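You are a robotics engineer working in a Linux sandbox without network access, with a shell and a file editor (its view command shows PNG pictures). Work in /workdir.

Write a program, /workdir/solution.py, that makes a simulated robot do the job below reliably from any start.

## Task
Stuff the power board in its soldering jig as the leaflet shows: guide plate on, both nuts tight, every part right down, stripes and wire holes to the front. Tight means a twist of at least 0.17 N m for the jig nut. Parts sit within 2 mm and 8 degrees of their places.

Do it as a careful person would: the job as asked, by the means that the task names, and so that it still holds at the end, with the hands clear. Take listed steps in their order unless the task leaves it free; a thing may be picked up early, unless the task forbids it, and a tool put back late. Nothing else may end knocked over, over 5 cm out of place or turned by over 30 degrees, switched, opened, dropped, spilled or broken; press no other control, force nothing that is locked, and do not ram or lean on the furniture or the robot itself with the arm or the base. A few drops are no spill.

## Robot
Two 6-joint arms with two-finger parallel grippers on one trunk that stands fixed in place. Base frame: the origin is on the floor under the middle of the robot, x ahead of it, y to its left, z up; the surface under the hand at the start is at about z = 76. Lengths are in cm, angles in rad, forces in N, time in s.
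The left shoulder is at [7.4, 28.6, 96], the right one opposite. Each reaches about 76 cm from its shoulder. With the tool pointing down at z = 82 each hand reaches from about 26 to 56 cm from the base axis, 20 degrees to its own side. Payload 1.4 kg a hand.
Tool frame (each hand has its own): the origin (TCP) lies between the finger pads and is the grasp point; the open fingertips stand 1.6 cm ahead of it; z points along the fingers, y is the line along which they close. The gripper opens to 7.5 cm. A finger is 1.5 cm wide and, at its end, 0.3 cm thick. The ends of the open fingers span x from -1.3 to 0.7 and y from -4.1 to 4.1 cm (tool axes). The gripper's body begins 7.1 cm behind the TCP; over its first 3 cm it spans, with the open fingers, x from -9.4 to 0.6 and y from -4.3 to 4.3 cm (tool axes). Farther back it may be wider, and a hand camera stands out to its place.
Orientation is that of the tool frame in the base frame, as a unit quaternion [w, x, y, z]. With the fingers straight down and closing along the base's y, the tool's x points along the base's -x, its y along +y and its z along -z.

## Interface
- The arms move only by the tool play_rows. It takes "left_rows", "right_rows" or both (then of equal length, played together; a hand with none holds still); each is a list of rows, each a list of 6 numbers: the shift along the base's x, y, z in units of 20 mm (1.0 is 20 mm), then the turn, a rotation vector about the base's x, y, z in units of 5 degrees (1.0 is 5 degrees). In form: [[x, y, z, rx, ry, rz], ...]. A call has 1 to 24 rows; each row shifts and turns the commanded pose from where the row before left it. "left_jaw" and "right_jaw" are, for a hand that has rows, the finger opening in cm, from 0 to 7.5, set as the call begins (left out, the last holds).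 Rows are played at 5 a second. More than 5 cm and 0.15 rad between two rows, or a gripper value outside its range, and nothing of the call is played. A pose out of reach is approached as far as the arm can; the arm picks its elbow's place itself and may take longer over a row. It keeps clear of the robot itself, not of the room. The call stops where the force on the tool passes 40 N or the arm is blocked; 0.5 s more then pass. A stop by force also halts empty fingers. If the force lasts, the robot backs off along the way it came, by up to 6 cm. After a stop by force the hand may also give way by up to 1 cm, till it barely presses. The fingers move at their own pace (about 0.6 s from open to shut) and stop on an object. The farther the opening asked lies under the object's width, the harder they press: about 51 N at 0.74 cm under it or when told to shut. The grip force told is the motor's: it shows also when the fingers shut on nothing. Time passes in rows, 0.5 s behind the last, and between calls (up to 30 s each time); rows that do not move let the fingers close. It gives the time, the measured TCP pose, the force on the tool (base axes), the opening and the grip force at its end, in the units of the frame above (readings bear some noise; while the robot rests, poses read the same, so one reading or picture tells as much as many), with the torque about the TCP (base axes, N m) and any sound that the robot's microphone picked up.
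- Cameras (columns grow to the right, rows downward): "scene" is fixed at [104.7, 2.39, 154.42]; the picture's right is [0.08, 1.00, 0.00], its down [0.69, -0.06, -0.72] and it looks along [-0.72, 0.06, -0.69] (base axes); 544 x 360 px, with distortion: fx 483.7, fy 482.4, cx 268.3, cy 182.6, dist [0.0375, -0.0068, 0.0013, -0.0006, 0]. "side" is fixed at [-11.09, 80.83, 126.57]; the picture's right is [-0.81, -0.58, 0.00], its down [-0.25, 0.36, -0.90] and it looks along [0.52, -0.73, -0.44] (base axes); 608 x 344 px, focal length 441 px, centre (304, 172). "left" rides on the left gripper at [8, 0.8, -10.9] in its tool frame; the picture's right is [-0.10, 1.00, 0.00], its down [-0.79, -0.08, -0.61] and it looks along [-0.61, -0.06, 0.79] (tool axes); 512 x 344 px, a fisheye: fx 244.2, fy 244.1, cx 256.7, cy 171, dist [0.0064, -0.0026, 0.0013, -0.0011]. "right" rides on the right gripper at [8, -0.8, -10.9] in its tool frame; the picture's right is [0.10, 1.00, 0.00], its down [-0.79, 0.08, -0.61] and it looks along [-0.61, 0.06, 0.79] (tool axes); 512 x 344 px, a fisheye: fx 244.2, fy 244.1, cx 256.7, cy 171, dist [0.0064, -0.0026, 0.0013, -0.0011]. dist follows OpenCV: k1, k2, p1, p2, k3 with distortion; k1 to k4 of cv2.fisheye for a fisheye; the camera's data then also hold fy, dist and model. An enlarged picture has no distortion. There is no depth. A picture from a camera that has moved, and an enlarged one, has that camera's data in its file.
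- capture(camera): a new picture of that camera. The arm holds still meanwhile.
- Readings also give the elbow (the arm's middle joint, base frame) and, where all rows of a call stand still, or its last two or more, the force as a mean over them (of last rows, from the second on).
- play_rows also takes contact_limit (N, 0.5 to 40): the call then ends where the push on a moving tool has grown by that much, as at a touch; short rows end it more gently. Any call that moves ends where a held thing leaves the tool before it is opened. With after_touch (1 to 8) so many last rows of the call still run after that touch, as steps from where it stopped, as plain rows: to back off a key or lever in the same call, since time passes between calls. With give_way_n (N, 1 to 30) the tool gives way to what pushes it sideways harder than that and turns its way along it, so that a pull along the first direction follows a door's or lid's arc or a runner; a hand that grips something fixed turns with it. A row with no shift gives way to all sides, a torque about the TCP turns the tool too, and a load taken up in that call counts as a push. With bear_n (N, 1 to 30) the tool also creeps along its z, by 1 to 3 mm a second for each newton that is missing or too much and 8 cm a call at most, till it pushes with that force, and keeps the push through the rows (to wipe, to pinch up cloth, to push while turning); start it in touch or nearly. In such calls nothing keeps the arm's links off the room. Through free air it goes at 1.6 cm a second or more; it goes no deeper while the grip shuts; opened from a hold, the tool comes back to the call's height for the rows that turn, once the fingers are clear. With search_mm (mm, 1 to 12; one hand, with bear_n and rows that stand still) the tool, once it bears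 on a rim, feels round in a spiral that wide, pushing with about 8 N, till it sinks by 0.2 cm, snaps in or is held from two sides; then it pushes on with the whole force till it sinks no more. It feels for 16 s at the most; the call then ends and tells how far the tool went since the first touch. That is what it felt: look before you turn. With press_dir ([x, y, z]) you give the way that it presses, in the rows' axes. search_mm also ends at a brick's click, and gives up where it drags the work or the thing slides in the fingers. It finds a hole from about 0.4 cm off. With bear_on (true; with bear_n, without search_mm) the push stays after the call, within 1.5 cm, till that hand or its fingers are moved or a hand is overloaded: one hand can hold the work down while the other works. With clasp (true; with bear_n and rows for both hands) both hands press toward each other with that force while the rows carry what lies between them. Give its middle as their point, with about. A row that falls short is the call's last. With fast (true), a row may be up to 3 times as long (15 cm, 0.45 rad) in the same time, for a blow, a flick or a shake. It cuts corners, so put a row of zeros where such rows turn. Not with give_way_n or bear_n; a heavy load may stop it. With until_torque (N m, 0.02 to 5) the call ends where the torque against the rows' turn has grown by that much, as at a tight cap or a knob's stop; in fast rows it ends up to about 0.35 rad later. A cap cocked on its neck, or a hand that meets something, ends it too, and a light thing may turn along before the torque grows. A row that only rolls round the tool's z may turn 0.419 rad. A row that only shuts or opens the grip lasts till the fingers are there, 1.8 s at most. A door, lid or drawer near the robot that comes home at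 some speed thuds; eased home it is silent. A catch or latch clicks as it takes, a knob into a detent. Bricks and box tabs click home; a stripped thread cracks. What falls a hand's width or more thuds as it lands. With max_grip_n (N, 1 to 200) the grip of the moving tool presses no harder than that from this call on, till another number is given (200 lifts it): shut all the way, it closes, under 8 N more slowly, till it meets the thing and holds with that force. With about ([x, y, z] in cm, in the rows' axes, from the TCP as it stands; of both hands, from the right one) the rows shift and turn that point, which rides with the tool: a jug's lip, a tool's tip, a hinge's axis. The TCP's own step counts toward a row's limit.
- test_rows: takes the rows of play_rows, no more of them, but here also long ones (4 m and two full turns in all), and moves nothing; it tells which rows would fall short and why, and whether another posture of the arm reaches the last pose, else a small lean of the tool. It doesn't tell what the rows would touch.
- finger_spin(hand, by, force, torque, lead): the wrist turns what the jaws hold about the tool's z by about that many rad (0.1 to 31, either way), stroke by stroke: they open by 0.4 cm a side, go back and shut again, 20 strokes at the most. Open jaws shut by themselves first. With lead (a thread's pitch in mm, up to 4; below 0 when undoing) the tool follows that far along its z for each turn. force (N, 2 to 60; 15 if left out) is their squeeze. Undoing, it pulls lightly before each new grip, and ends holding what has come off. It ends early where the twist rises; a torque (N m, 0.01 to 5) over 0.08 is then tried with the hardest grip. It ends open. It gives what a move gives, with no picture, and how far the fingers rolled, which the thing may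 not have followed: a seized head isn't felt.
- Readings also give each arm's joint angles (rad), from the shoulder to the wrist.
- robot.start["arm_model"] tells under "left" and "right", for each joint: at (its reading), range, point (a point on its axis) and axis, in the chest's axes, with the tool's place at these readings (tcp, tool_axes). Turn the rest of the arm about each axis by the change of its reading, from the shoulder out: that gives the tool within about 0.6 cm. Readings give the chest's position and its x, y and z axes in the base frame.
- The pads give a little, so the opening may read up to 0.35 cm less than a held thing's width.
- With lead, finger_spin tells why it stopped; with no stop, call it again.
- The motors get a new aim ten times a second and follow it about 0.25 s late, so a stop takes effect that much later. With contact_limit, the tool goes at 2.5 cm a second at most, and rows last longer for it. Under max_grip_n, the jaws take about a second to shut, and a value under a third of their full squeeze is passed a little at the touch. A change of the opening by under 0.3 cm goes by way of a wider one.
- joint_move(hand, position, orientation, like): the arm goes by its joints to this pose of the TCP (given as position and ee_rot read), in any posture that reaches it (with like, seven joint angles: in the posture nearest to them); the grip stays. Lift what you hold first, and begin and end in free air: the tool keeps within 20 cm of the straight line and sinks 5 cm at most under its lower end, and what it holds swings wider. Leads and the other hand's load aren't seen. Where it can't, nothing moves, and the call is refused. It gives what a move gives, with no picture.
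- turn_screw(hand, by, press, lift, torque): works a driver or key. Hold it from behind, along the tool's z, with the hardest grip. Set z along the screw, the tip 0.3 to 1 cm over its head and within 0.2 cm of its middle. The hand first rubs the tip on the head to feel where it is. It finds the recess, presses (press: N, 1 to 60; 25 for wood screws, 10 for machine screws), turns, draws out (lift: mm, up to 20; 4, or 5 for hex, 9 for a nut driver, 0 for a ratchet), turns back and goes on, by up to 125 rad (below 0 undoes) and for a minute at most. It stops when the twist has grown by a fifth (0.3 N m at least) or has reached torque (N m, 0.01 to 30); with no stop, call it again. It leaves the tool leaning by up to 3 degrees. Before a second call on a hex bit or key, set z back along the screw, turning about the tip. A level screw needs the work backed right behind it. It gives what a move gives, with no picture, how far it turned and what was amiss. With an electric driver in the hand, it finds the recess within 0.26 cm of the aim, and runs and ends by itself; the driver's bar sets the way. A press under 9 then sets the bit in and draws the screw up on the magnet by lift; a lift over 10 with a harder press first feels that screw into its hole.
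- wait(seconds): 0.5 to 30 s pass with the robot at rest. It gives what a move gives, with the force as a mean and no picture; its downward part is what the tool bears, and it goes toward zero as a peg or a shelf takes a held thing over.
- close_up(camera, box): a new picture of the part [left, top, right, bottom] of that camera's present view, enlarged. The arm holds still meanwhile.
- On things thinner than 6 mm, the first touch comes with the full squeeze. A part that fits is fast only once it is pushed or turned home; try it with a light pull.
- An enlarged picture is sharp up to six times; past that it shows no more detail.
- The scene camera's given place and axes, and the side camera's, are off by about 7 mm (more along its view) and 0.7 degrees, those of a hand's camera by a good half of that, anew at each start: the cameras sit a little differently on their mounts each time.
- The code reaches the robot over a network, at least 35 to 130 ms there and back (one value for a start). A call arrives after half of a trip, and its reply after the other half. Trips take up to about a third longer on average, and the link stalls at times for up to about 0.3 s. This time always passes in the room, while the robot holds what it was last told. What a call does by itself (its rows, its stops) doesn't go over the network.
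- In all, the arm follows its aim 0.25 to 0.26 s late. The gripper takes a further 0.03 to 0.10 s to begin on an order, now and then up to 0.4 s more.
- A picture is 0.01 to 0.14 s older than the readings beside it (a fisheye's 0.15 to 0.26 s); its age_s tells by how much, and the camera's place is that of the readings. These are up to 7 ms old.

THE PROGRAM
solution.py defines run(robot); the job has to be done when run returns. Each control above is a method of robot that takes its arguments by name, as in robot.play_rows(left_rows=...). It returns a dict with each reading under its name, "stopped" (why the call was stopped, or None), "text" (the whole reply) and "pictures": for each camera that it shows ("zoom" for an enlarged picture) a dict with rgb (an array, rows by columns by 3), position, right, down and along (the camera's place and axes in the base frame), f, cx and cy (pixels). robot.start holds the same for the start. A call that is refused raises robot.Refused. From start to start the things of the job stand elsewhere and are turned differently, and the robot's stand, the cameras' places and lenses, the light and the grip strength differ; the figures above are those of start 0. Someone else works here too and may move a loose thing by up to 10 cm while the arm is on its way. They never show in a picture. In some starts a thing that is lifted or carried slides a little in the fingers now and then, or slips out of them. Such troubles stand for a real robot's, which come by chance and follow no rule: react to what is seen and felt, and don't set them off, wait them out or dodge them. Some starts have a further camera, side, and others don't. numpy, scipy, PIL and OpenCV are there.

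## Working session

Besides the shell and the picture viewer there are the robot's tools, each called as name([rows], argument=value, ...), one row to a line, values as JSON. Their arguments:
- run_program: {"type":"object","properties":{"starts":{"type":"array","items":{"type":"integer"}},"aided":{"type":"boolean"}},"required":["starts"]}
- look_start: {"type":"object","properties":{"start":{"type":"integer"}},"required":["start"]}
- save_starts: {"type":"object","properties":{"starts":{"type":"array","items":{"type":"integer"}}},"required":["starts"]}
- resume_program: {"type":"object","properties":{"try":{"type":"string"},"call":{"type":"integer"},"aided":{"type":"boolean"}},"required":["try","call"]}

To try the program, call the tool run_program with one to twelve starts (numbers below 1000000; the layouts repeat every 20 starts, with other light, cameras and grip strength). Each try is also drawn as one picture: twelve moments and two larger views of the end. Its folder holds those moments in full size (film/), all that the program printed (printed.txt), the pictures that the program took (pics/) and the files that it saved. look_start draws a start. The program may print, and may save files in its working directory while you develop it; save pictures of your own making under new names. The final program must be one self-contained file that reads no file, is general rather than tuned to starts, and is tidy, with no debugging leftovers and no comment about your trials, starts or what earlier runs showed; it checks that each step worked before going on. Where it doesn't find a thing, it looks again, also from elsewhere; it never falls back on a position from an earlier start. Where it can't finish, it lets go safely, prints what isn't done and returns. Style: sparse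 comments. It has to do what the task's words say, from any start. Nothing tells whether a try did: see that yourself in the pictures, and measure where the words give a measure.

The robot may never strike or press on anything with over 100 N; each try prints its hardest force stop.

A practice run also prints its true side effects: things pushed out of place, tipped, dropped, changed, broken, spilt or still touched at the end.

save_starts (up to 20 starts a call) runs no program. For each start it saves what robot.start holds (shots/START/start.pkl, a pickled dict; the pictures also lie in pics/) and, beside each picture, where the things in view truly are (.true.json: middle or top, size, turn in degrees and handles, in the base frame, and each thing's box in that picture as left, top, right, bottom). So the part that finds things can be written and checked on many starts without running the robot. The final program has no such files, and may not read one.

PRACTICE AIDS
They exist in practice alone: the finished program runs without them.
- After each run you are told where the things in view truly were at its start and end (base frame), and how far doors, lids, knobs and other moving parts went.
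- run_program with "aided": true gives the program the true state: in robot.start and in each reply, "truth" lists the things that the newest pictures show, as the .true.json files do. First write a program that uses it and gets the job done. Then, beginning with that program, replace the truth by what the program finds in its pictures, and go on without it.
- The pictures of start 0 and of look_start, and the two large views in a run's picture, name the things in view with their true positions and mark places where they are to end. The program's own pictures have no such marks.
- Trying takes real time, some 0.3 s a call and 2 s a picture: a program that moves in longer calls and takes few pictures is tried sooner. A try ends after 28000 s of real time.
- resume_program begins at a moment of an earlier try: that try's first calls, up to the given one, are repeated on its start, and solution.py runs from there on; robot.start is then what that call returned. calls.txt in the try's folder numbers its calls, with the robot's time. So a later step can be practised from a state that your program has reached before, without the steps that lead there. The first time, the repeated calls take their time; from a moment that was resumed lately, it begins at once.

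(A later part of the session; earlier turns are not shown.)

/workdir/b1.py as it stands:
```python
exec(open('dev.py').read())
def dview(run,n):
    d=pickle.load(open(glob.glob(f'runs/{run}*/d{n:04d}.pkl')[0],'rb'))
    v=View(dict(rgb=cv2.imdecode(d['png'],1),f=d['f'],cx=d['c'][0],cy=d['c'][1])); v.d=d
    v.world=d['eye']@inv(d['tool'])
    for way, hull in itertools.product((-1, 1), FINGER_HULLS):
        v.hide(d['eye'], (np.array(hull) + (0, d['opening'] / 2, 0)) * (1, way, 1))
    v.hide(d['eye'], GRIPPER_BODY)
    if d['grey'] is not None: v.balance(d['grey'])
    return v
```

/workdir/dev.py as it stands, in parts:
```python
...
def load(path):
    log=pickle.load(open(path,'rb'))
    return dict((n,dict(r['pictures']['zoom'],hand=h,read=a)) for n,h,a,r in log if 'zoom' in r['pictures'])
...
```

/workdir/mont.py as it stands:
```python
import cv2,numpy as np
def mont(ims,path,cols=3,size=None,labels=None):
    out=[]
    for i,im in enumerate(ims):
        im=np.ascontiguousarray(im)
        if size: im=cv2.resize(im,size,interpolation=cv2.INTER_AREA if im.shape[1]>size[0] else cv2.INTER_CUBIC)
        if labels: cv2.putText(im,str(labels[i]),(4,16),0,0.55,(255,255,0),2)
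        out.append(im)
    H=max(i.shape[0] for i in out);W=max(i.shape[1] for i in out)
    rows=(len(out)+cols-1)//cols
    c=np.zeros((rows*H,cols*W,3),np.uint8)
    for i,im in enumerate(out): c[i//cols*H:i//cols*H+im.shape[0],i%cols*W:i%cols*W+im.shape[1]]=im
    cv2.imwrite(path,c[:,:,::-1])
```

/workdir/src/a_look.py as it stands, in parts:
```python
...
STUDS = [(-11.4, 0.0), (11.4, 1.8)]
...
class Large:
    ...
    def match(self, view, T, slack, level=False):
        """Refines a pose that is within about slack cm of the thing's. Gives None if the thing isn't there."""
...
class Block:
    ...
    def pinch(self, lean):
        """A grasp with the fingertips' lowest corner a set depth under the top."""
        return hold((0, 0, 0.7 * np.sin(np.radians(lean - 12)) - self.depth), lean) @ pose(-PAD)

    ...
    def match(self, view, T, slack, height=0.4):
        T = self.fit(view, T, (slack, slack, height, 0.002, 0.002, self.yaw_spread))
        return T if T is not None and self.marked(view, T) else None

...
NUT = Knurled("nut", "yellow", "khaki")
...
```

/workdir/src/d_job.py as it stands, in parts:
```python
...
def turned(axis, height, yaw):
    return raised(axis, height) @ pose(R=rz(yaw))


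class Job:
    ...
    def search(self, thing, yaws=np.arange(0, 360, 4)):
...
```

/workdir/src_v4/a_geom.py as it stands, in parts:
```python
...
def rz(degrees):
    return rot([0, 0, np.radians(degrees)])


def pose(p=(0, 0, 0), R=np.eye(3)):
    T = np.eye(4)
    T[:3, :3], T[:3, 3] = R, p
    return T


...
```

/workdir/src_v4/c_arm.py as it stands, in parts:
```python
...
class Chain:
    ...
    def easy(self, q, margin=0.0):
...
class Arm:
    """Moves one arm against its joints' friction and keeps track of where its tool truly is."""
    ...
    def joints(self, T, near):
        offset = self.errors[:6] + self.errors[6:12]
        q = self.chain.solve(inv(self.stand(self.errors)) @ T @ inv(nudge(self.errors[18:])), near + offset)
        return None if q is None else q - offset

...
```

```bash
cd /workdir && cat harness.py build.py g1.py mock.py ins.py; ls; ls runs 2>/dev/null | tail -30
```

```text
import pickle, time, traceback, sys
np.set_printoptions(linewidth=200, suppress=True, precision=2)
class Dev:
    calls = 0; views = []; moves = []; clock = 0; n = 0; t0 = time.time(); infos = {}
def say(*a): print('[%d %.0fs]' % (Dev.calls, Dev.clock), *a, file=open('log.txt', 'a'))
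def tell(*a): say(*a); print('[%d %.0fs]' % (Dev.calls, Dev.clock), *a)
def note(arm, word, home, corner):
    say(word, apply(inv(home) @ arm.tool @ arm.local, corner) - corner, arm.held_off(home), 'F', np.array(arm.reply[arm.side + '_ft_force']))
class Spy:
    def __init__(s, r): s._r = r; s.start = r.start; s.Refused = r.Refused
    def __getattr__(s, k):
        f = getattr(s._r, k)
        def g(**kw):
            r = f(**kw); Dev.calls += 1; Dev.clock = r.get('clock', Dev.clock)
            if 'truth' in r: Dev.truth = r['truth']
            if r.get('stopped') or k not in ('play_rows', 'close_up', 'capture') or 'bear_n' in kw or 'sound' in r['text'] or 'heard' in r['text']:
                say('CALL', k, {a: b for a, b in kw.items() if 'rows' not in a}, [l for l in r['text'].split('\n') if not l.startswith(('left_', 'right_', 'chest', 'clock', 'left j', 'right j'))])
            return r
        return g
def flush():
    for v in Dev.views:
        im = v.rgb.copy()
        im[v.hidden > 0] = im[v.hidden > 0] * 0.8
        for T, e, share in v.marks:
            for u in v.project(T, e[:, :3]):
                if np.abs(u).max() < 3000: cv2.circle(im, (int(u[0] * 16), int(u[1] * 16)), 10, (255, 0, 255) if share > 0.6 else (255, 0, 0), -1, cv2.LINE_AA, 4)
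        cv2.putText(im, '%d %s' % (v.call, ' '.join('%.2f' % m[2] for m in v.marks)), (4, 14), 0, 0.45, (255, 255, 0), 1)
        cv2.imwrite('o%04d.jpg' % v.call, im[:, :, ::-1])
        ok, png = cv2.imencode('.png', v.rgb)
        pickle.dump(dict(png=png, f=v.f, c=v.centre, world=v.world, marks=[(m[0], m[2]) for m in v.marks], **v.info), open('d%04d.pkl' % v.call, 'wb'))
    Dev.views = []
_look, _fit, _play = Arm.look, View.fit, Arm.play
def look(s, *a, **k):
    flush()
    v = _look(s, *a, **k); v.call = Dev.calls; v.marks = []
    job = Dev.job
    v.info = dict(side=s.side, eye=s.eye, tool=s.tool, opening=s.opening, grey=s.grey, q=s.q, load=s.load and s.load.name, local=s.local,
                  plate=job.plate.place, jig=job.jig.place, blocks=list(job.plate.blocks))
    Dev.views.append(v); return v
def fit(s, T, model, spread, reaches=(6, 3, 1.5), *a, **k):
    T, share = _fit(s, T, model, spread, reaches, *a, **k)
    if reaches[-1] < 3 and reaches != (4, 2.5, 1.5, 1.5) and hasattr(s, 'marks'): s.marks.append((T, model(inv(T)[:3, 3]) if callable(model) else model, share))
    return T, share
def play(s, commands, *a, **k):
    q, c, b = s.q, s.command, s.band
    r = _play(s, commands, *a, **k)
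    Dev.moves.append((Dev.calls, s.side, q, c, np.array(commands), s.q, b, k.get('free', True), s.tool, s.reply.get(s.side + '_ft_force') + s.reply[s.side + '_wrist_torque'] + s.reply[s.side + '_position'] + s.reply[s.side + '_joint angles'], sys._getframe(1).f_code.co_name))
    return r
Arm.look, View.fit, Arm.play = look, fit, play
def show(T): return np.r_[T[:3, 3], np.degrees(rotvec(T[:3, :3]))]
def trace(cls, name, fmt):
    f = getattr(cls, name)
    def g(s, *a, **k):
        n = Dev.calls; r = f(s, *a, **k); say(name, fmt(s, a, k, r, Dev.calls - n)); return r
    setattr(cls, name, g)
trace(Arm, 'settle', lambda s, a, k, r, n: (bool(s.near(*a[:3], k.get('arc', False))), n, s.miss(a[0], a[2], k.get('arc', False))[0]))
trace(Arm, 'go', lambda s, a, k, r, n: (s.side, a[-1][:3, 3], 'miss', s.miss(a[-1], (0, 0, 0))[0]))
trace(Arm, 'grip', lambda s, a, k, r, n: (a, s.opening, s.squeeze))
trace(Arm, 'held_off', lambda s, a, k, r, n: r)
trace(Job, 'sight_small', lambda s, a, k, r, n: (a[1].name, gap(s.plate.place, a[1].place) * [1, 1, 1, 57, 57, 57]))
trace(Job, 'sight_large', lambda s, a, k, r, n: (a[1].name, gap(s.jig.place, a[1].place) * [1, 1, 1, 57, 57, 57]))
trace(Job, 'take_stock', lambda s, a, k, r, n: n and [(p.name[:5], gap(s.plate.place, p.place)[:3]) for p in s.loose])
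_observe, _check = Arm.observe, Job.check_load
def observe(s, view, *a, **k):
    T = s.tool; r = _observe(s, view, *a, **k); say('observe', s.side, -s.miss(T, (0, 0, 0))[0], view.points); return r
def check(s, arm, view):
    L = arm.local; _check(s, arm, view); say('load', arm.load.name, 'NOT SEEN' if L is arm.local else gap(L, arm.local) * [1, 1, 1, 57, 57, 57], '%.2f' % view.marks[-1][2], view.points)
Arm.observe, Job.check_load = observe, check
def run(robot):
    robot = Spy(robot)
    Dev.job = job = Job(robot)
    Dev.robot = robot
    try:
        script(job)
    except Exception:
        traceback.print_exc(file=sys.stdout)
    flush()
    pickle.dump(Dev.moves, open('moves.pkl', 'wb'))
    tell('END wall %.0f' % (time.time() - Dev.t0))
import sys,glob
src=''.join(open(f).read() for f in sorted(glob.glob('/workdir/src/*.py')))
if len(sys.argv)>1:
    src+=open('/workdir/harness.py').read()+'\n'+open(sys.argv[1]).read()
compile(src,'s','exec'); open('/workdir/solution.py','w').write(src)
def attempt(job, step, *args):
    for left in (1, 1, 0):
        try: return step(*args)
        except Trouble as t:
            tell('TROUBLE', t)
            try: job.put_back()
            except Trouble as t: tell('TROUBLE2', t)
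def nut_test(job, stud, hard):
    axis = job.plate.place @ pose((*stud, 0))
    room = arm, lean, first, last = job.turning_room(axis)
    job.start_nut(axis, *room)
    tell('nut started', arm.side, lean, first, last)
    height = 2.0; out = []
    for i in range(24):
        height = job.regrip(axis, height, *room)
        arm.grip(2.2, rows=2)
        t = job.twist(arm, axis, height, first, last, 16, fast=True)
        say('stroke', i, height, t, arm.squeeze, arm.opening); out.append('%.2f/%.2f' % (height, t))
        if t > 0.22 and height < 1.45: break
    tell('strokes', ' '.join(out), arm.squeeze)
    height = job.regrip(axis, height, *room)
    y = first; out = []
    for jaw in (2.3, 2.2, 2.1, 2.0, 1.85, 1.7, 0)[:7 if hard else 3]:
        arm.grip(3.2, rows=2); arm.grip(jaw, rows=3)
        t = job.twist(arm, axis, height, y, y - 24, 4); y -= 24
        out.append('%.2f: %.2f Nm %.0f N;' % (jaw, t, arm.squeeze))
    tell('tight', ' '.join(out))
    arm.grip(4.4); arm.go(raised(arm.tool, 3)); arm.look(Arm.MIDDLE)
def script(job):
    job.persist(job.survey); tell('jig', show(job.jig.place))
    job.persist(job.seat_board)
    job.persist(job.fit_plate); tell('plate done', gap(raised(job.jig.place,0.33), job.plate.place)*[1,1,1,57,57,57])
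    job.calibrate(job.right)
    nuts = Dev.robot.start['left_position'][1] > 8.3
    if nuts:
        for stud in STUDS: attempt(job, nut_test, job, stud, stud is STUDS[0])
        return
    for kind in PARTS:
        for window in WINDOWS[kind.name]:
            r = attempt(job, job.fit_part, kind, window)
            if r is None: job.wanted[kind.name] -= 1
            else: tell(kind.name[:7], window, r[0] is not None and r[0][[0, 1, 2, 5]] * [1, 1, 1, 57], *r[1:])
"""Ideal stand-in for the robot and the vision, to catch errors in the job's logic."""
import sys,os,pickle
os.makedirs('/tmp/mock',exist_ok=True); code=open('/workdir/solution.py').read(); os.chdir('/tmp/mock'); open('log.txt','w')
exec(compile(code,'/workdir/solution.py','exec'))
START=pickle.load(open('/workdir/shots/%s/start.pkl'%sys.argv[1],'rb')); DX=float(sys.argv[2]) if len(sys.argv)>2 else 0
TRUE={'transformer':[(52.4,-8.4)],'ring choke':[(52.4,-15.2)],'large capacitor':[(52.4,-21.6),(52.4,-27.6)],'small capacitor':[(47.2,-21.6),(47.2,-27.6)],
 'film capacitor':[(47,-8.4),(47,-14.8)],'relay':[(42.2,y) for y in (-8.4,-14.8,-21.6,-27.6)],'three-way terminal':[(37.6,y) for y in (-14.8,-21.6,-27.6)],'two-way terminal':[(37.6,-8.4)]}
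W=[[k,pose((x,y,77.5+SIZES[k][2]),rz(-90))] for k in TRUE for x,y in TRUE[k]]+[['nut',pose((35.8,y,78.2),rz(-90))] for y in (6,14)]
W+=[['jig',pose((46.4,10,79.37),rz(-90))],['board',pose((45.2,30.5,77.8))],['guide plate',pose((45.2,45.5,78.2))]]
for w in W: w[1][0,3]+=DX
Arm.BAND=Arm.BAND*1e-3; Arm.PLAY=Arm.PLAY*0; Arm.STIFFNESS=Arm.STIFFNESS*100; Arm.SCATTER=Arm.SCATTER*0.1
class Robot:
    class Refused(Exception): pass
    def __init__(s):
        s.start=START; chest=pose(START["chest position"], rot(rotvec(np.array(START["chest axes"]).T)))
        s.ch={a:Chain(START['arm_model'][a],chest) for a in('left','right')}; s.q={a:np.array(START[a+'_joint angles'])[Chain.JOINTS] for a in s.ch}
        s.w={a:7.5 for a in s.ch}; s.held={}; s.clock=0; s.turn=0
    def T(s,a): return s.ch[a].forward(s.q[a])[0]
    def reply(s):
        r=dict(clock=s.clock,stopped=None,text='')
        for a in s.ch: r.update({a+'_joint angles':list(np.insert(s.q[a],2,0)),a+'_grip_width':s.w[a],a+'_finger_force':0,a+'_ft_force':[0,0,0],a+'_wrist_torque':[0,0,0.3 if a in s.held and s.held[a][0][0]=='nut' and s.held[a][0][1][2,3]<80.95 else 0.08],a+'_position':list(s.T(a)[:3,3])})
        return r
    def play_rows(s,**k):
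        for a in s.ch:
            if a+'_rows' not in k: continue
            rows=k[a+'_rows']; assert 1<=len(rows)<=24; s.clock+=len(rows)*0.2+0.6
            if a+'_jaw' in k:
                j=k[a+'_jaw']; s.held.pop(a,None); s.w[a]=j
                for w in W:
                    p,L={'board':((0,1.2,1.5),3.4),'guide plate':((0,-2,1.1),3.0),'jig':((0,0,-99),1)}.get(w[0]) or ((0,0,-0.6),SIZES[w[0]][0])
                    if norm(apply(w[1],p)-apply(s.T(a),PAD))<1.2 and j<L: s.held[a]=(w,inv(s.T(a))@w[1]); s.w[a]=L-0.05
            T=s.T(a)
            for r in rows:
                f=3 if k.get('fast') else 1; assert norm(r[:3])*2<=5*f and np.radians(norm(r[3:])*5)<=0.15*f
                T=pose(T[:3,3]+2*np.array(r[:3]),rot(np.radians(5*np.array(r[3:])))@T[:3,:3]); s.q[a]=s.ch[a].solve(T,s.q[a])
            if a in s.held:
                w,l=s.held[a]; w[1]=s.T(a)@l
                if w[0]=='nut' and k.get('fast'): w[1][2,3]=max(80.9,w[1][2,3]-0.15)
        return s.reply()
    def close_up(s,camera,box):
        s.clock+=0.2; s.cam=camera
        return dict(pictures=dict(zoom=dict(rgb=np.full((64,64,3),100,np.uint8),f=30,cx=32,cy=32)),stopped=None,text='',clock=s.clock)
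R=Robot()
def cam(): return getattr(Dev.job,R.cam).eye@inv(R.T(R.cam))
def nearest(name,view,T,d):
    view.covariance=np.diag([1e-4]*3+[1e-6]*3); view.points=99; view.marks.append((T,np.zeros((1,7)),1.0))
    c=[cam()@w[1] for w in W if w[0]==name and norm((cam()@w[1]-T)[:3,3])<d]
    if c and name=='nut': c=[pose(c[0][:3,3],T[:3,:3])]
    return c[0] if c else None
Large.match=lambda s,v,T,slack,level=False: nearest(s.name,v,T,2*slack+0.3)
Large.seek=lambda s,v,c,r,y: nearest(s.name,v,v.world@pose(c),r)
Block.fit=lambda s,v,T,spread,sunk=0: nearest(s.name,v,T,1.0)
for c in (Block,Terminal,Choke,Can): c.marked=lambda *a: True
View.scan=lambda v,k,c,r,y: [w[1] for w in W if w[0]==k.name and norm(w[1][:2,3]-c[:2])<min(r,11)]
View.share_of=lambda *a: 1.0
def learn(s): s.grey=np.ones(3)*50; return True
Arm.learn_camera=learn
if len(sys.argv)>3: exec(sys.argv[3])
run(R)
import sys,re,glob,numpy as np
# one line per insertion attempt: corner offsets after each phase
for f in sorted(glob.glob('runs/'+sys.argv[1]+'/log.txt')):
    cur=[];rows=[]
    for l in open(f):
        m=re.match(r'\[(\d+) \d+s\] (dipped|swept|pushed|pressed|shaken|\w+ed) \[(.*?)\] \[(.*?)\] F',l)
        if m:
            c=np.array(m[3].split(),float);o=np.array(m[4].split(),float)
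            if m[2]=='dipped': rows.append(['%s'%m[1]])
            rows[-1].append('%s %5.2f %5.2f %4.2f'%(m[2][:2],*c)+(' y%.1f'%o[5] if m[2] in('dipped','pressed') else ''))
        m=re.match(r'\[(\d+) \d+s\] (.{7}) \((.*?)\) (.*) (left|right) (\d+)',l) or re.match(r'\[(\d+) \d+s\] TROUBLE (.*window)',l)
        if m:
            if len(rows)>=int(sys.argv[2]) and re.search(sys.argv[3] if len(sys.argv)>3 else '',l):
                print(f.split('/')[1],l.strip())
                for r in rows: print('   ',' | '.join(r))
            rows=[]
B009.pkl
D009.pkl
J009.pkl
R009.pkl
T_board.pkl
T_boardB.pkl
T_jig.pkl
T_plate.pkl
T_plateB.pkl
a1.py
a10.py
a11.py
a12.py
a13.py
a14.py
a15.py
a16.py
a17.py
a2.py
a3.py
a4.py
a5.py
a6.py
a7.py
a8.py
a9.py
an1.py
an2.py
an3.py
an4.py
b1.py
b2.py
b3.py
b4.py
b5.py
b6.py
build.py
c1.py
c2.py
c3.py
c4.py
c5.py
c6.py
c7.py
c8.py
cl.py
corr.pkl
dev.py
e1.py
e10.py
e11.py
e12.py
e2.py
e3.py
e4.py
e5.py
e6.py
e7.py
e8.py
e9.py
err3.pkl
f1.py
f2.py
f3.py
f4.py
f5.py
f6.py
fing.pkl
g1.py
g2.py
h1.py
h2.py
h3.py
harness.py
ins.py
jigviews.pkl
kin.py
m1.py
m2.py
m3.py
m4.py
m5.py
m6.py
mock.py
mont.py
ov.py
pics
reach.py
reach2.py
reg.pkl
runs
s1.py
s2.py
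shots
solution.py
src
src_v1
src_v2
src_v3
src_v4
start0
v
vis0.py
x1.py
x2.py
016_start2
016_start3
016_start4
016_start5
016_start6
016_start7
017_start1
017_start2
017_start3
017_start4
017_start6
018_start2
019_start1
020_start0
020_start1
020_start2
020_start3
020_start5
020_start7
021_start0
022_start0
023_start0
024_start1
024_start12
024_start15
024_start3
024_start4
024_start5
024_start6
024_start7
```

```bash
cd /workdir && grep -h "tight\|strokes\|nut started" runs/024_start{3,4,12,15}/log.txt | cut -c1-330; python - <<'E'
import re,glob,numpy as np
np.set_printoptions(linewidth=200,suppress=True,precision=2)
rows=[]
for f in sorted(glob.glob('runs/024*/log.txt')):
    L=open(f).read().split('\n'); done=False
    for i,l in enumerate(L):
        if 'plate done' in l: done=True
        m=re.match(r'\[(\d+) \d+s\] observe (\w+) \[(.*?)\] (\d+)',l)
        if m and done:
            v=np.array(m[3].split(),float); nxt=L[i+1].split('] ')[1].split()[0] if i+1<len(L) and '] ' in L[i+1] else ''
            prev=L[i-1].split('] ')[1].split()[0]
            rows.append((int(m[4]),np.linalg.norm(v[:3]),np.linalg.norm(v[3:]),nxt=='sight_small',prev=='load',f.split('/')[1],m[1]))
import collections
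for lo,hi in((0,60),(60,90),(90,120),(120,160),(160,220),(220,300),(300,999)):
    for name,sel in(('small',lambda r:r[3]),('glance',lambda r:r[4]),('other',lambda r:not r[3] and not r[4])):
        a=np.array([r[1:3] for r in rows if lo<=r[0]<hi and sel(r)])
        if len(a): print(lo,hi,name,len(a),'shift med/90/max',np.percentile(a[:,0],[50,90,100]),'turn',np.percentile(a[:,1],[50,90,100]))
E
```

```text
[144 223s] nut started left 10 100 -120
[289 503s] strokes 1.93/0.10 1.88/0.13 1.82/0.08 1.76/0.11 1.69/0.09 1.64/0.08 1.58/0.04 1.52/0.07 1.45/0.09 1.40/0.09 1.37/0.05 1.36/0.09 1.36/0.10 1.37/0.09 1.37/0.09 1.37/0.10 1.37/0.12 1.37/0.12 1.37/0.12 1.37/0.12 1.37/0.11 1.37/0.14 1.37/0.15 1.37/0.15 15.6
[316 547s] tight 2.30: 0.15 Nm 7 N; 2.20: 0.06 Nm 12 N; 2.10: 0.19 Nm 19 N; 2.00: 0.33 Nm 24 N; 1.85: 0.19 Nm 28 N; 1.70: 0.79 Nm 42 N; 0.00: 0.10 Nm 38 N;
[342 592s] nut started right 10 125 -75
[97 170s] nut started left 10 100 -125
[177 330s] strokes 1.95/0.10 1.87/0.10 1.81/0.13 1.75/0.08 1.69/0.13 1.64/0.14 1.58/0.12 1.51/0.09 1.45/0.12 1.39/0.22 1.37/-0.05 1.38/-0.02 1.37/0.27 16.5
[203 374s] tight 2.30: 0.12 Nm 10 N; 2.20: 0.23 Nm 16 N; 2.10: 0.24 Nm 19 N; 2.00: 0.19 Nm 25 N; 1.85: 0.06 Nm 18 N; 1.70: 0.28 Nm 35 N; 0.00: 0.77 Nm 59 N;
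[247 448s] nut started right 20 115 -50
[102 176s] nut started left 10 100 -125
[250 472s] strokes 1.96/0.08 1.90/0.09 1.84/0.10 1.77/0.09 1.71/0.09 1.66/0.06 1.59/0.11 1.53/0.10 1.47/0.10 1.40/0.09 1.38/0.00 1.39/0.08 1.39/0.11 1.39/0.11 1.39/0.13 1.39/0.11 1.39/0.10 1.40/0.14 1.39/0.14 1.38/-0.03 1.39/0.16 1.39/0.18 1.40/0.12 1.40/0.21 15.4
[275 516s] tight 2.30: -0.04 Nm 4 N; 2.20: 0.19 Nm 15 N; 2.10: 0.25 Nm 20 N; 2.00: 0.22 Nm 26 N; 1.85: 0.16 Nm 26 N; 1.70: 0.71 Nm 47 N; 0.00: 0.92 Nm 52 N;
[337 611s] nut started right 10 125 -80
[105 181s] nut started left 10 100 -125
[253 477s] strokes 1.93/0.13 1.86/0.11 1.81/0.13 1.74/0.07 1.68/0.10 1.63/0.12 1.57/0.11 1.51/0.12 1.45/0.11 1.38/0.13 1.36/0.11 1.36/0.14 1.36/0.14 1.36/0.17 1.36/0.17 1.36/0.18 1.35/0.18 1.36/0.20 1.36/0.21 1.37/0.21 1.36/0.20 1.35/0.20 1.36/0.25 22.3
[277 521s] tight 2.30: 0.18 Nm 8 N; 2.20: 0.14 Nm 19 N; 2.10: 0.43 Nm 25 N; 2.00: 0.15 Nm 30 N; 1.85: 0.16 Nm 31 N; 1.70: 0.62 Nm 51 N; 0.00: 0.36 Nm 57 N;
0 60 small 12 shift med/90/max [0.2  0.34 1.12] turn [0.25 0.48 0.51]
0 60 glance 28 shift med/90/max [0.13 0.24 0.62] turn [0.17 0.37 0.46]
0 60 other 9 shift med/90/max [0.13 0.26 0.52] turn [0.19 0.36 0.61]
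60 90 small 6 shift med/90/max [0.23 0.4  0.42] turn [0.31 0.62 0.8 ]
60 90 glance 29 shift med/90/max [0.13 0.34 0.55] turn [0.22 0.42 0.53]
60 90 other 17 shift med/90/max [0.13 0.32 0.45] turn [0.18 0.42 1.08]
90 120 small 1 shift med/90/max [0.07 0.07 0.07] turn [0.09 0.09 0.09]
90 120 glance 27 shift med/90/max [0.11 0.18 0.19] turn [0.17 0.27 0.3 ]
90 120 other 13 shift med/90/max [0.11 0.27 0.36] turn [0.18 0.3  0.35]
120 160 small 14 shift med/90/max [0.2  0.31 0.33] turn [0.28 0.47 0.49]
120 160 glance 22 shift med/90/max [0.12 0.26 0.29] turn [0.16 0.32 0.39]
120 160 other 5 shift med/90/max [0.15 0.23 0.23] turn [0.23 0.31 0.32]
160 220 small 23 shift med/90/max [0.19 0.29 0.32] turn [0.23 0.36 0.41]
160 220 glance 39 shift med/90/max [0.1  0.2  0.35] turn [0.21 0.3  0.59]
160 220 other 41 shift med/90/max [0.07 0.12 0.15] turn [0.13 0.2  0.25]
220 300 small 2 shift med/90/max [0.21 0.31 0.33] turn [0.19 0.19 0.19]
220 300 glance 71 shift med/90/max [0.13 0.24 0.32] turn [0.17 0.39 0.51]
220 300 other 130 shift med/90/max [0.09 0.18 0.38] turn [0.15 0.3  0.74]
300 999 glance 89 shift med/90/max [0.12 0.2  0.29] turn [0.18 0.34 0.47]
300 999 other 112 shift med/90/max [0.14 0.42 1.57] turn [0.24 0.65 4.98]
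```

```bash
cd /workdir && cat > r1.py <<'E'
import pickle,sys
exec(''.join(open('/workdir/src/'+f).read() for f in ('a_geom.py','a_look.py','b_view.py','c_arm.py','d_job.py')))
np.set_printoptions(linewidth=220,suppress=True,precision=2)
class R: pass
for n in (0,3,4,12,15,1,7):
    R.start=pickle.load(open('shots/%d/start.pkl'%n,'rb'))
    a=Arm(R,'right')
    if n==0: print(a.chain.limits.T, a.chain.points)
    print(n, R.start['chest position'], R.start['left_position'])
R.start=pickle.load(open('shots/0/start.pkl','rb'))
P=pose((46.4,10,79.7),rz(-90))
for side,stud in(('right',STUDS[1]),('left',STUDS[1]),('left',STUDS[0])):
    a=Arm(R,side); ax=P@pose((*stud,0)); print(side,stud, list(range(-120,121,15)))
    for lean in (5,10,15,20,25,30,40):
        out=[]
        for yaw in range(-120,121,15):
            q=a.joints(turned(ax,2.0,yaw)@NUT.pinch(lean),a.chain.at)
            out.append(' -- ' if q is None else '%.2f'%q[2]+('' if a.chain.easy(q,0) else '!'))
        print(lean,' '.join(out))
E
python r1.py; grep -h "jig \[" runs/024*/log.txt | cut -c1-120
```

```text
[[-2.58 -1.54  0.03 -1.54  0.03 -2.06]
 [ 3.02  2.06  3.05  1.54  3.11  2.06]] [[  5.99 -30.01  91.91]
 [  7.94 -29.57  96.  ]
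 [ 11.82 -28.7  122.1 ]
 [ 36.44 -23.2  122.77]
 [ 40.32 -22.33 115.38]
 [ 36.47 -23.17 111.84]]
0 [0.0, -0.01, 96.0] [26.96, 4.71, 98.92]
3 [-0.02, -0.01, 96.0] [25.93, 8.41, 98.78]
4 [0.01, -0.01, 96.0] [26.06, 8.77, 98.7]
12 [-0.01, -0.01, 96.0] [31.13, 11.47, 98.81]
15 [-0.01, 0.0, 95.99] [26.03, 8.95, 98.68]
1 [-0.01, 0.0, 96.0] [26.21, 8.1, 98.81]
7 [-0.02, 0.0, 96.0] [25.9, 8.09, 98.81]
right (11.4, 1.8) [-120, -105, -90, -75, -60, -45, -30, -15, 0, 15, 30, 45, 60, 75, 90, 105, 120]
5 0.95! 0.91! 0.87! 0.81 0.73 0.64 0.54! 0.40!  --   --   --   --   --   --  0.47! 0.59! 0.68
10 0.67! 0.68! 0.69! 0.70 0.71 0.72 0.73 0.74 0.74 0.75 0.75 0.75 0.74 0.74 0.73 0.72 0.71
15  --   --  0.27! 0.53! 0.67 0.77 0.86 0.92 0.97 1.00 1.02 1.01 0.99 0.95 0.90 0.82 0.73
20  --   --   --   --  0.61 0.82 0.96 1.07 1.15 1.20 1.22 1.21 1.18 1.12 1.03 0.90 0.73
25  --   --   --   --  0.54! 0.85 1.05 1.19 1.30 1.36 1.39 1.38 1.34 1.25 1.13 0.97 0.73
30  --   --   --   --  0.40! 0.88 1.13 1.30 1.43 1.50 1.54 1.53 1.47 1.38 1.23 1.02 0.72
40  --   --   --   --   --  0.90 1.25 1.49 1.65 1.75 1.79 1.78 1.71 1.59 1.39 1.11 0.65
left (11.4, 1.8) [-120, -105, -90, -75, -60, -45, -30, -15, 0, 15, 30, 45, 60, 75, 90, 105, 120]
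5  --   --   --   --   --   --   --   --   --   --   --   --  0.33! 0.53! 0.63! 0.70! 0.75!
10  --   --   --  0.32! 0.35! 0.36! 0.36! 0.35! 0.32!  --   --   --   --   --   --   --   -- 
15 0.35! 0.57! 0.69 0.76 0.81 0.83 0.83 0.81 0.77 0.70 0.59! 0.39!  --   --   --   --   -- 
20 0.42! 0.71 0.87 0.98 1.04 1.08 1.08 1.05 0.99 0.88 0.73 0.47!  --   --   --   --   -- 
25 0.46! 0.82 1.01 1.14 1.22 1.27 1.27 1.23 1.15 1.03 0.84 0.52!  --   --   --   --   -- 
30 0.47! 0.90 1.13 1.28 1.38 1.43 1.43 1.39 1.30 1.15 0.93 0.55!  --   --   --   --   -- 
40 0.41! 1.02 1.32 1.52 1.64 1.70 1.70 1.65 1.53 1.35 1.06 0.55!  --   --   --   --   -- 
left (-11.4, 0.0) [-120, -105, -90, -75, -60, -45, -30, -15, 0, 15, 30, 45, 60, 75, 90, 105, 120]
5 1.60 1.56 1.53 1.50 1.48 1.46 1.44 1.44 1.44 1.45 1.47 1.49 1.52 1.55 1.58 1.61 1.64!
10 1.55 1.56 1.56 1.57 1.57 1.57 1.57 1.57 1.57 1.57 1.57 1.57 1.56 1.56 1.55 1.55! 1.55!
15 1.51 1.55 1.59 1.62 1.66 1.68 1.70 1.70 1.70 1.69 1.67 1.64 1.60 1.56 1.52 1.48! 1.45!
20 1.45 1.53 1.61 1.68 1.74 1.78 1.81 1.83 1.82 1.80 1.76 1.70 1.63 1.56 1.48 1.41! 1.34!
25 1.39 1.51 1.62 1.73 1.81 1.88 1.93 1.94 1.94 1.90 1.84 1.76 1.66 1.55 1.44 1.33! 1.23!
30 1.33! 1.48 1.63 1.77 1.89 1.97 2.03 2.05 2.04 2.00 1.93 1.82 1.69 1.54 1.39 1.24! 1.10!
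40 1.17! 1.41 1.64 1.85 2.02 2.15 2.23 2.26 2.25 2.19 2.08 1.92 1.73 1.50 1.27! 1.02! 0.76!
[18 27s] jig [ 46.82   9.81  79.64  -0.    -0.   -92.83]
[18 27s] jig [ 46.31   9.46  79.29  -0.    -0.   -91.39]
[20 29s] jig [ 46.47   9.94  79.42   0.     0.   -89.27]
[20 29s] jig [ 46.12   9.19  78.93  -0.    -0.   -93.39]
[22 34s] jig [ 47.    10.14  79.77  -0.    -0.   -91.45]
[18 27s] jig [ 46.71  10.46  79.77   0.     0.   -88.55]
[18 26s] jig [ 47.13  10.61  79.86   0.     0.   -89.1 ]
[18 26s] jig [ 46.16   9.69  79.39  -0.    -0.   -90.01]
```

```bash
cd /workdir && python ins.py '024_start6' 1 'film' | cut -c1-220; python ins.py '024_start7' 1 'small' | cut -c1-220; ls runs/024_start6 | grep -v "^[do][0-9]"; grep -i "film\|small" runs/024_start6/*.txt runs/024_start7/*.txt -l; cat cl.py
```

```text
024_start6 [495 736s] film ca (-8.0, 0.6) [ 0.01  0.17  0.01 -0.03] left 33
    474 | di -0.08 -0.23 0.73 y0.1 | sw  1.46  1.17 0.54 | pu -0.25 -0.23 0.50 | pr -0.21  0.12 0.67 y0.2 | sh -0.35  0.10 0.67 | sh -0.07  0.33 0.65
    487 | di -0.25 -0.26 0.74 y-0.2 | sw  1.38  1.83 0.88 | pu  0.06 -0.26 0.25 | pr  0.07  0.33 0.22 y-0.0 | sh -0.05  0.23 0.14
024_start6 [522 770s] film ca (-4.2, 0.6) [-0.05  0.06  0.03  0.26] left 51
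    515 | di -0.01 -0.08 0.71 y0.1 | sw  0.37  0.10 0.47 | pu -0.17 -0.09 0.49 | pr -0.12 -0.18 -0.18 y0.8
024_start7 [406 597s] small c (4.4, 1.0) [ 0.03 -0.04  0.08  1.01] right 24
    296 | di  0.01 -0.15 0.71 y0.0 | sw  0.16 -0.05 0.39 | pu -0.01 -0.35 0.24 | pr  0.02 -0.19 0.11 y-0.3
    322 | di -0.10 -0.20 0.54 y-0.2 | sw  0.05 -0.20 0.01 | pu -0.11 -0.46 -0.14 | pr  0.08 -0.12 0.01 y-0.1
    353 | di  0.05 -0.11 0.88 y-0.1 | sw -0.35  0.31 0.74 | pu -0.02 -0.04 0.51 | pr  0.05 -0.16 0.10 y-0.0
    376 | di -0.01 -0.10 0.79 y-0.2 | sw -0.37  0.27 0.66 | pu -0.05 -0.11 0.32 | pr  0.02 -0.24 0.03 y-0.0
    399 | di  0.21 -0.01 0.69 y-0.1 | sw -1.40  1.20 1.11 | pu -0.70  0.54 0.55 | pr -0.06  0.08 -0.09 y0.1
024_start7 [429 628s] small c (7.8, 1.0) [ 0.03 -0.04  0.12 -0.08] right 18
    422 | di  0.14 -0.04 0.81 y-0.0 | sw -0.35  0.38 0.75 | pu  0.11 -0.36 0.03 | pr -0.04 -0.13 -0.01 y-0.1
calls.txt
film
film.png
log.txt
moves.pkl
pics
printed.txt
solution.py
runs/024_start6/log.txt
runs/024_start6/printed.txt
runs/024_start7/log.txt
runs/024_start7/printed.txt
import sys,re,glob
f=glob.glob('runs/'+sys.argv[1]+'/log.txt') or glob.glob('runs/'+sys.argv[1]+'/printed.txt')
a,b=int(sys.argv[2]),int(sys.argv[3]); pat=sys.argv[4] if len(sys.argv)>4 else ''
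n=0
for l in open(f[0]):
    m=re.match(r'\[(\d+) ',l)
    if m: n=int(m[1])
    if a<=n<=b and re.search(pat,l): print(re.sub(r' +',' ',re.sub(r"array|[(),']",'',l)).replace('[ ','[').rstrip()[:220])
```

```bash
cd /workdir && python cl.py 024_start6 484 497; ls runs/024_start6/film; ls runs/024_start6/o*.jpg | tail -5; python cl.py 024_start7 396 408
```

```text
[485 721s] settle True 3 [-0.02 0.02 0.07 -0.23 -0.18 0.26]
[486 721s] load film capacitor [-0. 0. -0.01 -0.11 -0.01 -0.1 ] 0.75 47
[486 721s] observe left [0.01 0.11 -0.01 0.01 0.02 0.16] 213
[487 723s] held_off [-0.44 -0.53 0.9 6.74 -4.69 -0.21]
[487 723s] dipped [-0.25 -0.26 0.74] [-0.44 -0.53 0.9 6.74 -4.69 -0.21] F [-5.4 1.2 2. ]
[488 725s] held_off [1.08 1.37 1.1 11.09 -7.27 -0.29]
[488 725s] swept [1.38 1.83 0.88] [1.08 1.37 1.1 11.09 -7.27 -0.29] F [-9. 4. -0.5]
[489 727s] held_off [-0.14 -0.55 0.4 7.15 -4.78 0.12]
[489 727s] pushed [0.06 -0.26 0.25] [-0.14 -0.55 0.4 7.15 -4.78 0.12] F [4.7 -1.5 4.9]
[490 729s] held_off [0.05 0.3 0.23 0.72 -0.5 -0.03]
[490 729s] pressed [0.07 0.33 0.22] [0.05 0.3 0.23 0.72 -0.5 -0.03] F [-9.2 4. 4.1]
[490 729s] held_off [0.05 0.3 0.23 0.72 -0.5 -0.03]
[491 732s] held_off [-0.06 0.21 0.15 0.58 -0.16 0.09]
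[491 732s] shaken [-0.05 0.23 0.14] [-0.06 0.21 0.15 0.58 -0.16 0.09] F [6.4 -2.9 1.5]
[491 732s] held_off [-0.06 0.21 0.15 0.58 -0.16 0.09]
[491 732s] held_off [-0.06 0.21 0.15 0.58 -0.16 0.09]
[492 733s] go left [48.04 18.78 82.66] miss [0. 0. 0. 0. 0. 0.]
[493 734s] grip 3.3200000000000003 3.34 0.1
[494 736s] go left [48.05 18.82 85.16] miss [0.02 0.01 0.23 -0.09 -0.35 -0. ]
[495 736s] observe left [0.01 -0.06 0.06 -0.06 -0.1 -0.14] 213
[495 736s] film ca -8.0 0.6 [0.01 0.17 0.01 -0.03] left 33
[495 736s] take_stock 0
[496 741s] go left [47.04 -14.26 83.64] miss [0.46 0.07 0.02 -0.3 0.17 0.8 ]
[497 741s] sight_small film capacitor [24.81 0.57 0.41 0. 0. 1.69]
00_0s.png
01_38s.png
02_75s.png
03_126s.png
04_184s.png
05_257s.png
06_359s.png
07_494s.png
08_647s.png
09_797s.png
10_932s.png
11_1045s.png
runs/024_start6/o0691.jpg
runs/024_start6/o0694.jpg
runs/024_start6/o0700.jpg
runs/024_start6/o0704.jpg
runs/024_start6/o0712.jpg
[397 585s] settle True 2 [-0.03 -0.03 -0.08 -0.52 -0.16 0.09]
[398 585s] load small capacitor [-0.01 0.02 -0.02 0.58 -0. 0.21] 0.98 61
[398 585s] observe right [-0.02 -0.18 -0.26 -0.3 0.34 -0.08] 222
[399 587s] held_off [0.57 -0.36 0.79 7.83 7.93 -0.07]
[399 587s] dipped [0.21 -0.01 0.69] [0.57 -0.36 0.79 7.83 7.93 -0.07] F [-2.5 -2.1 2.6]
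[400 589s] held_off [-0.93 0.74 1.23 10.21 10.44 -0.15]
[400 589s] swept [-1.4 1.2 1.11] [-0.93 0.74 1.23 10.21 10.44 -0.15] F [-7.3 -9. 0.2]
[401 591s] held_off [-0.28 0.13 0.67 9.12 9.18 -0.25]
[401 591s] pushed [-0.7 0.54 0.55] [-0.28 0.13 0.67 9.12 9.18 -0.25] F [8.1 6.3 6.3]
[402 593s] held_off [-0.06 0.08 -0.09 -0.01 0.05 0.13]
[402 593s] pressed [-0.06 0.08 -0.09] [-0.06 0.08 -0.09 -0.01 0.05 0.13] F [5.5 3.3 8.7]
[402 593s] held_off [-0.06 0.08 -0.09 -0.01 0.05 0.13]
[402 593s] held_off [-0.06 0.08 -0.09 -0.01 0.05 0.13]
[402 593s] held_off [-0.06 0.08 -0.09 -0.01 0.05 0.13]
[403 594s] go right [46.72 5.38 82.03] miss [0. 0. 0. 0. 0. 0.]
[404 596s] grip 2.24 2.23 0.1
[405 597s] go right [46.7 5.36 84.5 ] miss [0.16 0.03 0.59 0.2 -0.57 -0.07]
[406 597s] observe right [0.03 0.06 -0.07 0.1 0. 0.04] 257
[406 597s] small c 4.4 1.0 [0.03 -0.04 0.08 1.01] right 24
[406 597s] take_stock 0
[407 602s] go right [46.51 -28.14 83.49] miss [0.07 0.13 0.28 0.07 -0.55 0.29]
[408 602s] sight_small small capacitor [37.47 1.1 0.33 0. 0. -0.1 ]
```

```bash
cd /workdir && cat ov.py e1.py | head -60; ls runs/024_start7/o*.jpg | tail -60 | tr '\n' ' ' | sed 's#runs/024_start7/##g'
```

```text
import sys,glob,cv2,re
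from mont import mont
d=sys.argv[1]; a,b=int(sys.argv[2]),int(sys.argv[3]); cols=int(sys.argv[4]) if len(sys.argv)>4 else 4
fs=[f for f in sorted(glob.glob(f'runs/{d}*/o*.jpg')) if a<=int(f[-8:-4])<=b]
ims=[cv2.imread(f)[:,:,::-1] for f in fs]
if cols>3: ims=[cv2.resize(i,None,fx=1600/cols/512,fy=1600/cols/512,interpolation=cv2.INTER_AREA) for i in ims]
mont(ims,'v/a.png',cols); print(len(fs))
exec(open('b1.py').read().split('\n\n')[0] if False else ''.join(open('b1.py').readlines()[:10]))
def show(T): return np.r_[T[:3, 3], np.degrees(rotvec(T[:3, :3]))]
o0419.jpg o0421.jpg o0429.jpg o0432.jpg o0434.jpg o0442.jpg o0444.jpg o0448.jpg o0456.jpg o0459.jpg o0461.jpg o0469.jpg o0473.jpg o0478.jpg o0483.jpg o0489.jpg o0492.jpg o0494.jpg o0502.jpg o0510.jpg o0513.jpg o0516.jpg o0518.jpg o0520.jpg o0525.jpg o0527.jpg o0532.jpg o0534.jpg o0542.jpg o0545.jpg o0547.jpg o0551.jpg o0553.jpg o0558.jpg o0562.jpg o0570.jpg o0573.jpg o0575.jpg o0580.jpg o0582.jpg o0586.jpg o0594.jpg o0597.jpg o0599.jpg o0601.jpg o0605.jpg o0607.jpg o0611.jpg o0613.jpg o0619.jpg o0625.jpg o0627.jpg o0635.jpg o0637.jpg o0639.jpg o0644.jpg o0646.jpg o0649.jpg o0652.jpg o0662.jpg 
```

```bash
cd /workdir && python - <<'E'
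import cv2
from mont import mont
fs=['runs/024_start6/o0486.jpg','runs/024_start6/o0495.jpg','runs/024_start6/o0514.jpg','runs/024_start6/o0522.jpg','runs/024_start7/o0406.jpg','runs/024_start7/o0429.jpg']
import os
ims=[cv2.imread(f)[:,:,::-1] for f in fs if os.path.exists(f)]
mont(ims,'v/a.png',3); print(len(ims))
E
```

```text
6
```

View /workdir/v/a.png

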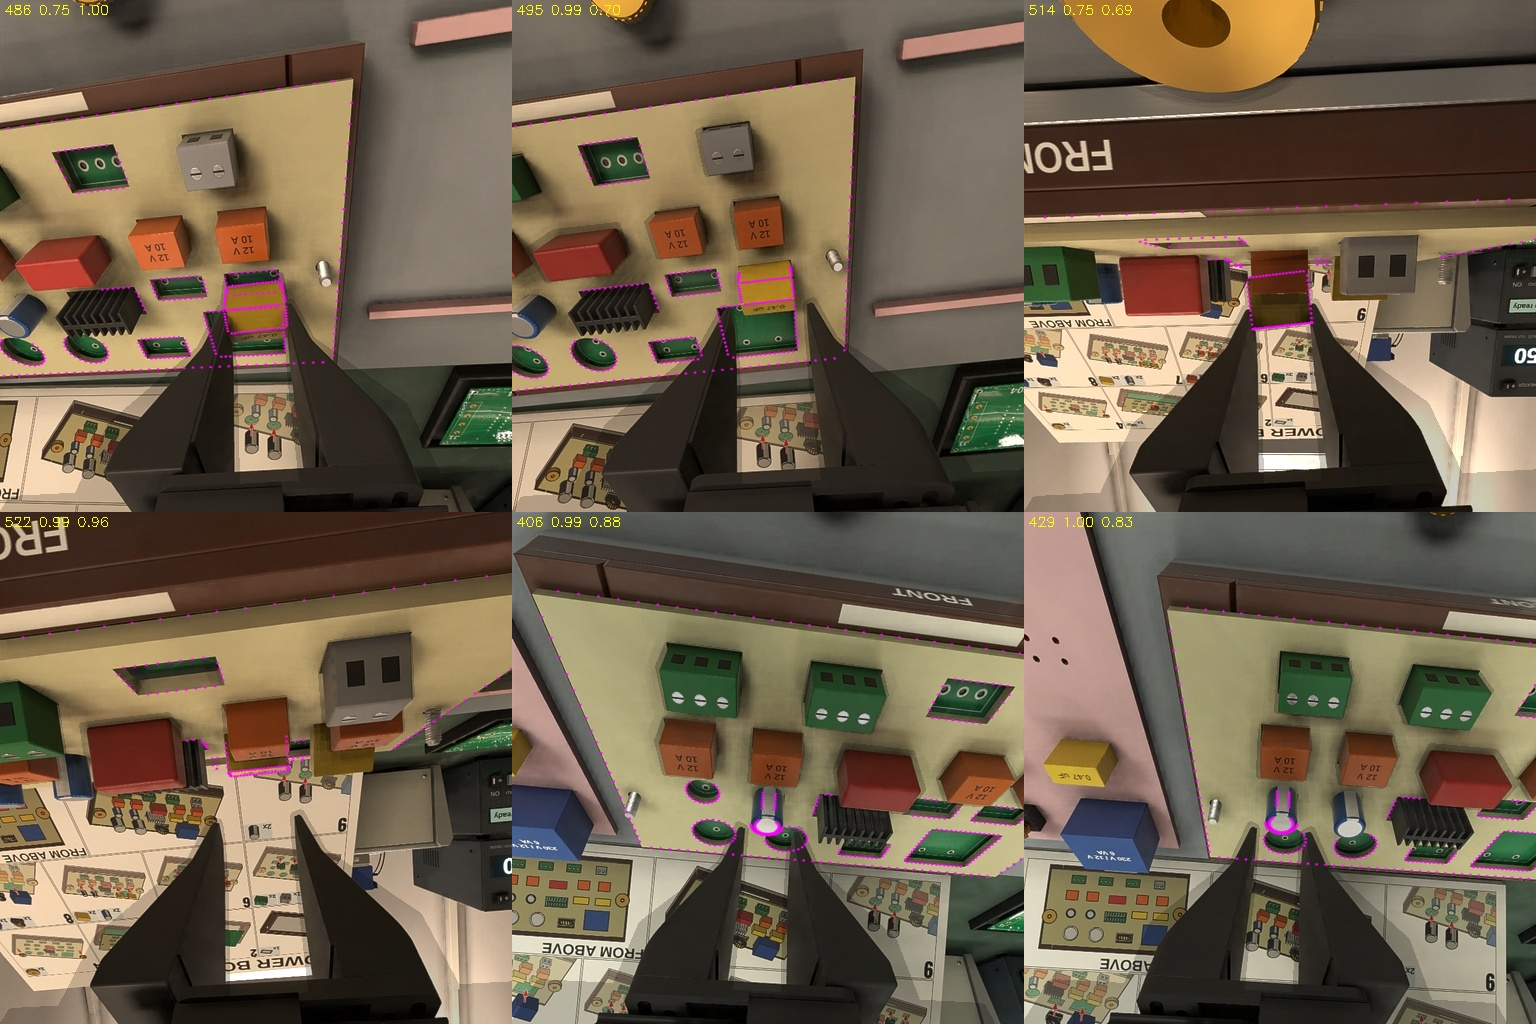

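```bash
cd /workdir && python - <<'E'
import re,glob,numpy as np
np.set_printoptions(linewidth=200,suppress=True,precision=2)
for f in sorted(glob.glob('runs/024*/log.txt')):
    pressed=False
    for l in open(f):
        if re.search(r'\] (pressed|nut pulled)',l): pressed=True
        if 'grip' in l: pressed=False
        m=re.match(r'\[(\d+) \d+s\] load (.*?) (\[.*?\]|NOT SEEN) (.*)',l)
        if m and pressed: print(f.split('/')[1][4:],m[1],m[2][:8],re.sub(' +',' ',m[3]),m[4]); pressed=False
E
python -c "
import json;d=json.load(open('shots/0/pics/000_right.true.json'));print(str(d)[:900])"
```

```text
start1 143 three-wa [-0.01 0.03 -0.03 0.02 -0.03 0.06] 1.00 81
start1 157 three-wa [ 0. -0.08 0.04 0.2 -0.1 0.03] 1.00 81
start1 167 three-wa [ 0. 0.04 -0.03 -0.16 -0.12 -0.01] 0.96 78
start1 184 three-wa [-0.01 0.12 -0.08 0.3 -0.03 -0.03] 0.96 78
start1 263 three-wa [-0. -0.04 0.01 0.77 -0.09 0.1 ] 0.87 72
start1 273 three-wa [-0. 0.03 -0.05 -1.38 -0.04 0.04] 0.86 72
start1 467 relay [ 0.02 -0.18 -0. -0. 0.03 0.11] 0.80 45
start1 481 relay [-0.07 0.09 0. -0.02 0.01 -0.01] 0.75 41
start1 497 relay [-0.01 0.17 -0. -0.09 0.03 0.01] 0.87 46
start1 507 relay [-0.11 -0.12 -0. -0.05 0.12 -0.05] 0.75 40
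start1 534 relay [-0. -0.07 0.03 0.73 0.03 0.14] 0.83 43
start1 546 relay [-0.01 0.14 -0.08 -0.49 0.03 0. ] 0.89 47
start1 568 relay [ 0. 0.07 -0.03 -0.79 0.03 -0. ] 0.83 43
start1 582 relay [-0.01 0.09 -0.05 -0.49 0.02 -0. ] 0.89 48
start1 710 film cap [-0.03 -0.24 0.09 -0.65 0. 0.02] 0.96 53
start1 727 film cap [-0.04 -0.26 0.09 -0.66 0.04 -0.01] 0.89 49
start1 764 film cap [ 0.01 -0.23 0. -0.07 -0.01 -0.02] 0.88 46
start1 781 film cap [-0. 0.03 -0. 0.02 0.03 0. ] 0.96 52
start1 793 film cap [ 0.01 -0.09 -0. 0.01 0.04 -0.02] 0.89 47
start1 804 film cap [ 0. -0.01 0. 0. 0.05 -0.01] 0.91 49
start5 110 two-way  [ 0. 0.01 0.01 -0.66 0.15 0.13] 0.89 59
start5 125 two-way  [-0. -0.04 0.02 -0.23 0.09 0.14] 0.91 60
start5 306 relay [-0.03 0.14 -0.07 -1.26 0.1 -0.13] 0.93 40
start5 318 relay [-0.02 0.05 0.02 -0.45 -0.09 0.14] 0.90 38
start5 457 film cap [ 0.03 0.16 -0.11 -1.05 -0.16 0.17] 0.80 43
start5 471 film cap [ 0.02 0.07 -0.1 -2.53 -0.01 0.08] 0.71 40
start5 543 ring cho [ 0. 0. -0. 0.2 0.02 0.17] 0.86 66
start5 581 transfor [-0.01 -0.06 0.01 -0.13 0.05 0.07] 0.98 91
start5 595 transfor [ 0.01 0. 0. 0.03 -0.08 -0.01] 1.00 93
start5 637 large ca [ 0.01 -0.03 0.01 0.24 0.01 -0.18] 0.81 52
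start6 114 two-way  [-0.01 -0.06 0.06 -0.17 0.09 0.03] 1.00 64
start6 133 two-way  [-0. -0. -0. -0.33 0.05 0.04] 1.00 64
start6 170 three-wa [-0. -0.02 0.01 0.26 0.01 0.04] 1.00 78
start6 184 three-wa [-0. -0.03 0.01 0.03 -0.01 0.05] 0.99 76
start6 200 three-wa [-0.01 -0.01 0. -0.08 0.11 0.05] 0.94 72
start6 211 three-wa [-0.01 -0.01 0. -0.17 0.12 0.06] 0.96 74
start6 409 small ca [-0. -0. -0.02 0.27 0.01 0.66] 1.00 65
start6 481 film cap [-0. -0.03 0.05 0.25 -0.06 -0.06] 0.74 46
start6 604 large ca [-0. -0.02 0.01 0.17 0.06 0.17] 0.81 51
start6 619 large ca [ 0. 0.01 -0.01 -0.02 0. -0.12] 0.81 51
start6 636 large ca [ 0.01 -0.02 0.01 0. -0.03 -0.75] 0.83 52
start6 648 large ca [ 0.01 -0.02 0.01 -0.06 -0.01 -0.61] 0.81 51
start6 700 large ca [-0. -0.02 0. 0.36 -0.07 0.06] 0.88 57
start7 113 two-way  [ 0.01 0.03 -0.03 -0.72 0.02 -0.04] 0.98 57
start7 159 three-wa [-0.01 -0.06 0.03 0.95 -0.04 0.11] 0.95 77
start7 172 three-wa [-0. 0.06 -0.05 0.17 -0.06 0.1 ] 0.90 75
start7 187 three-wa [ 0. 0.06 -0.04 0.11 -0.09 0.1 ] 0.90 76
start7 206 three-wa [ 0. 0.05 -0.04 0.24 -0.05 0.09] 0.90 76
start7 456 film cap [-0. -0.02 0. 0.71 -0.08 0.05] 0.95 56
start7 469 film cap [ 0.01 -0.55 0.24 -1.95 -0.06 0.05] 0.83 48
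start7 489 film cap [ 0.03 0.23 -0.18 -0.55 -0.03 0.02] 0.98 58
start7 502 film cap [-0.02 -0.1 0.03 -0.5 -0.06 0.06] 0.98 58
start7 619 large ca [-0.01 -0.01 0.01 0.08 0.04 0.49] 0.83 55
{'time_s': 0.0, 'things': [{'name': 'bare power board', 'centre': [45.2, 30.5, 79.0], 'size': [20.0, 13.0, 2.8], 'yaw': 0.0, 'tilt': 0, 'foot_top_z': [77.6, 80.4], 'box': [443, 133, 508, 212]}, {'name': 'guide plate', 'centre': [45.2, 45.5, 78.9], 'size': [24.4, 13.4, 2.6], 'yaw': 0.0, 'tilt': 0, 'foot_top_z': [77.6, 80.2], 'box': [469, 132, 517, 218]}, {'name': 'transformer', 'centre': [52.4, -8.4, 78.8], 'size': [4.2, 3.5, 3.6], 'yaw': -90.0, 'tilt': 0, 'foot_top_z': [77.0, 80.6]}, {'name': 'ring choke', 'centre': [52.4, -15.2, 78.9], 'size': [2.8, 1.6, 3.8], 'yaw': -90.0, 'tilt': 0, 'foot_top_z': [77.0, 80.8], 'box': [281, 186, 299, 204]}, {'name': 'large capacitor', 'centre': [52.4, -21.6, 79.0], 'size': [2.5, 2.5, 4.0], 'yaw': -90.0, 'tilt': 0, 'foot_top_z': [77.0, 81.0], 'box': [246, 183, 262, 207]}, {'name': 'large capacitor', 'centre': [52.4, -27.6, 79.0], 'size': [2.5, 2.5, 4.0]
```

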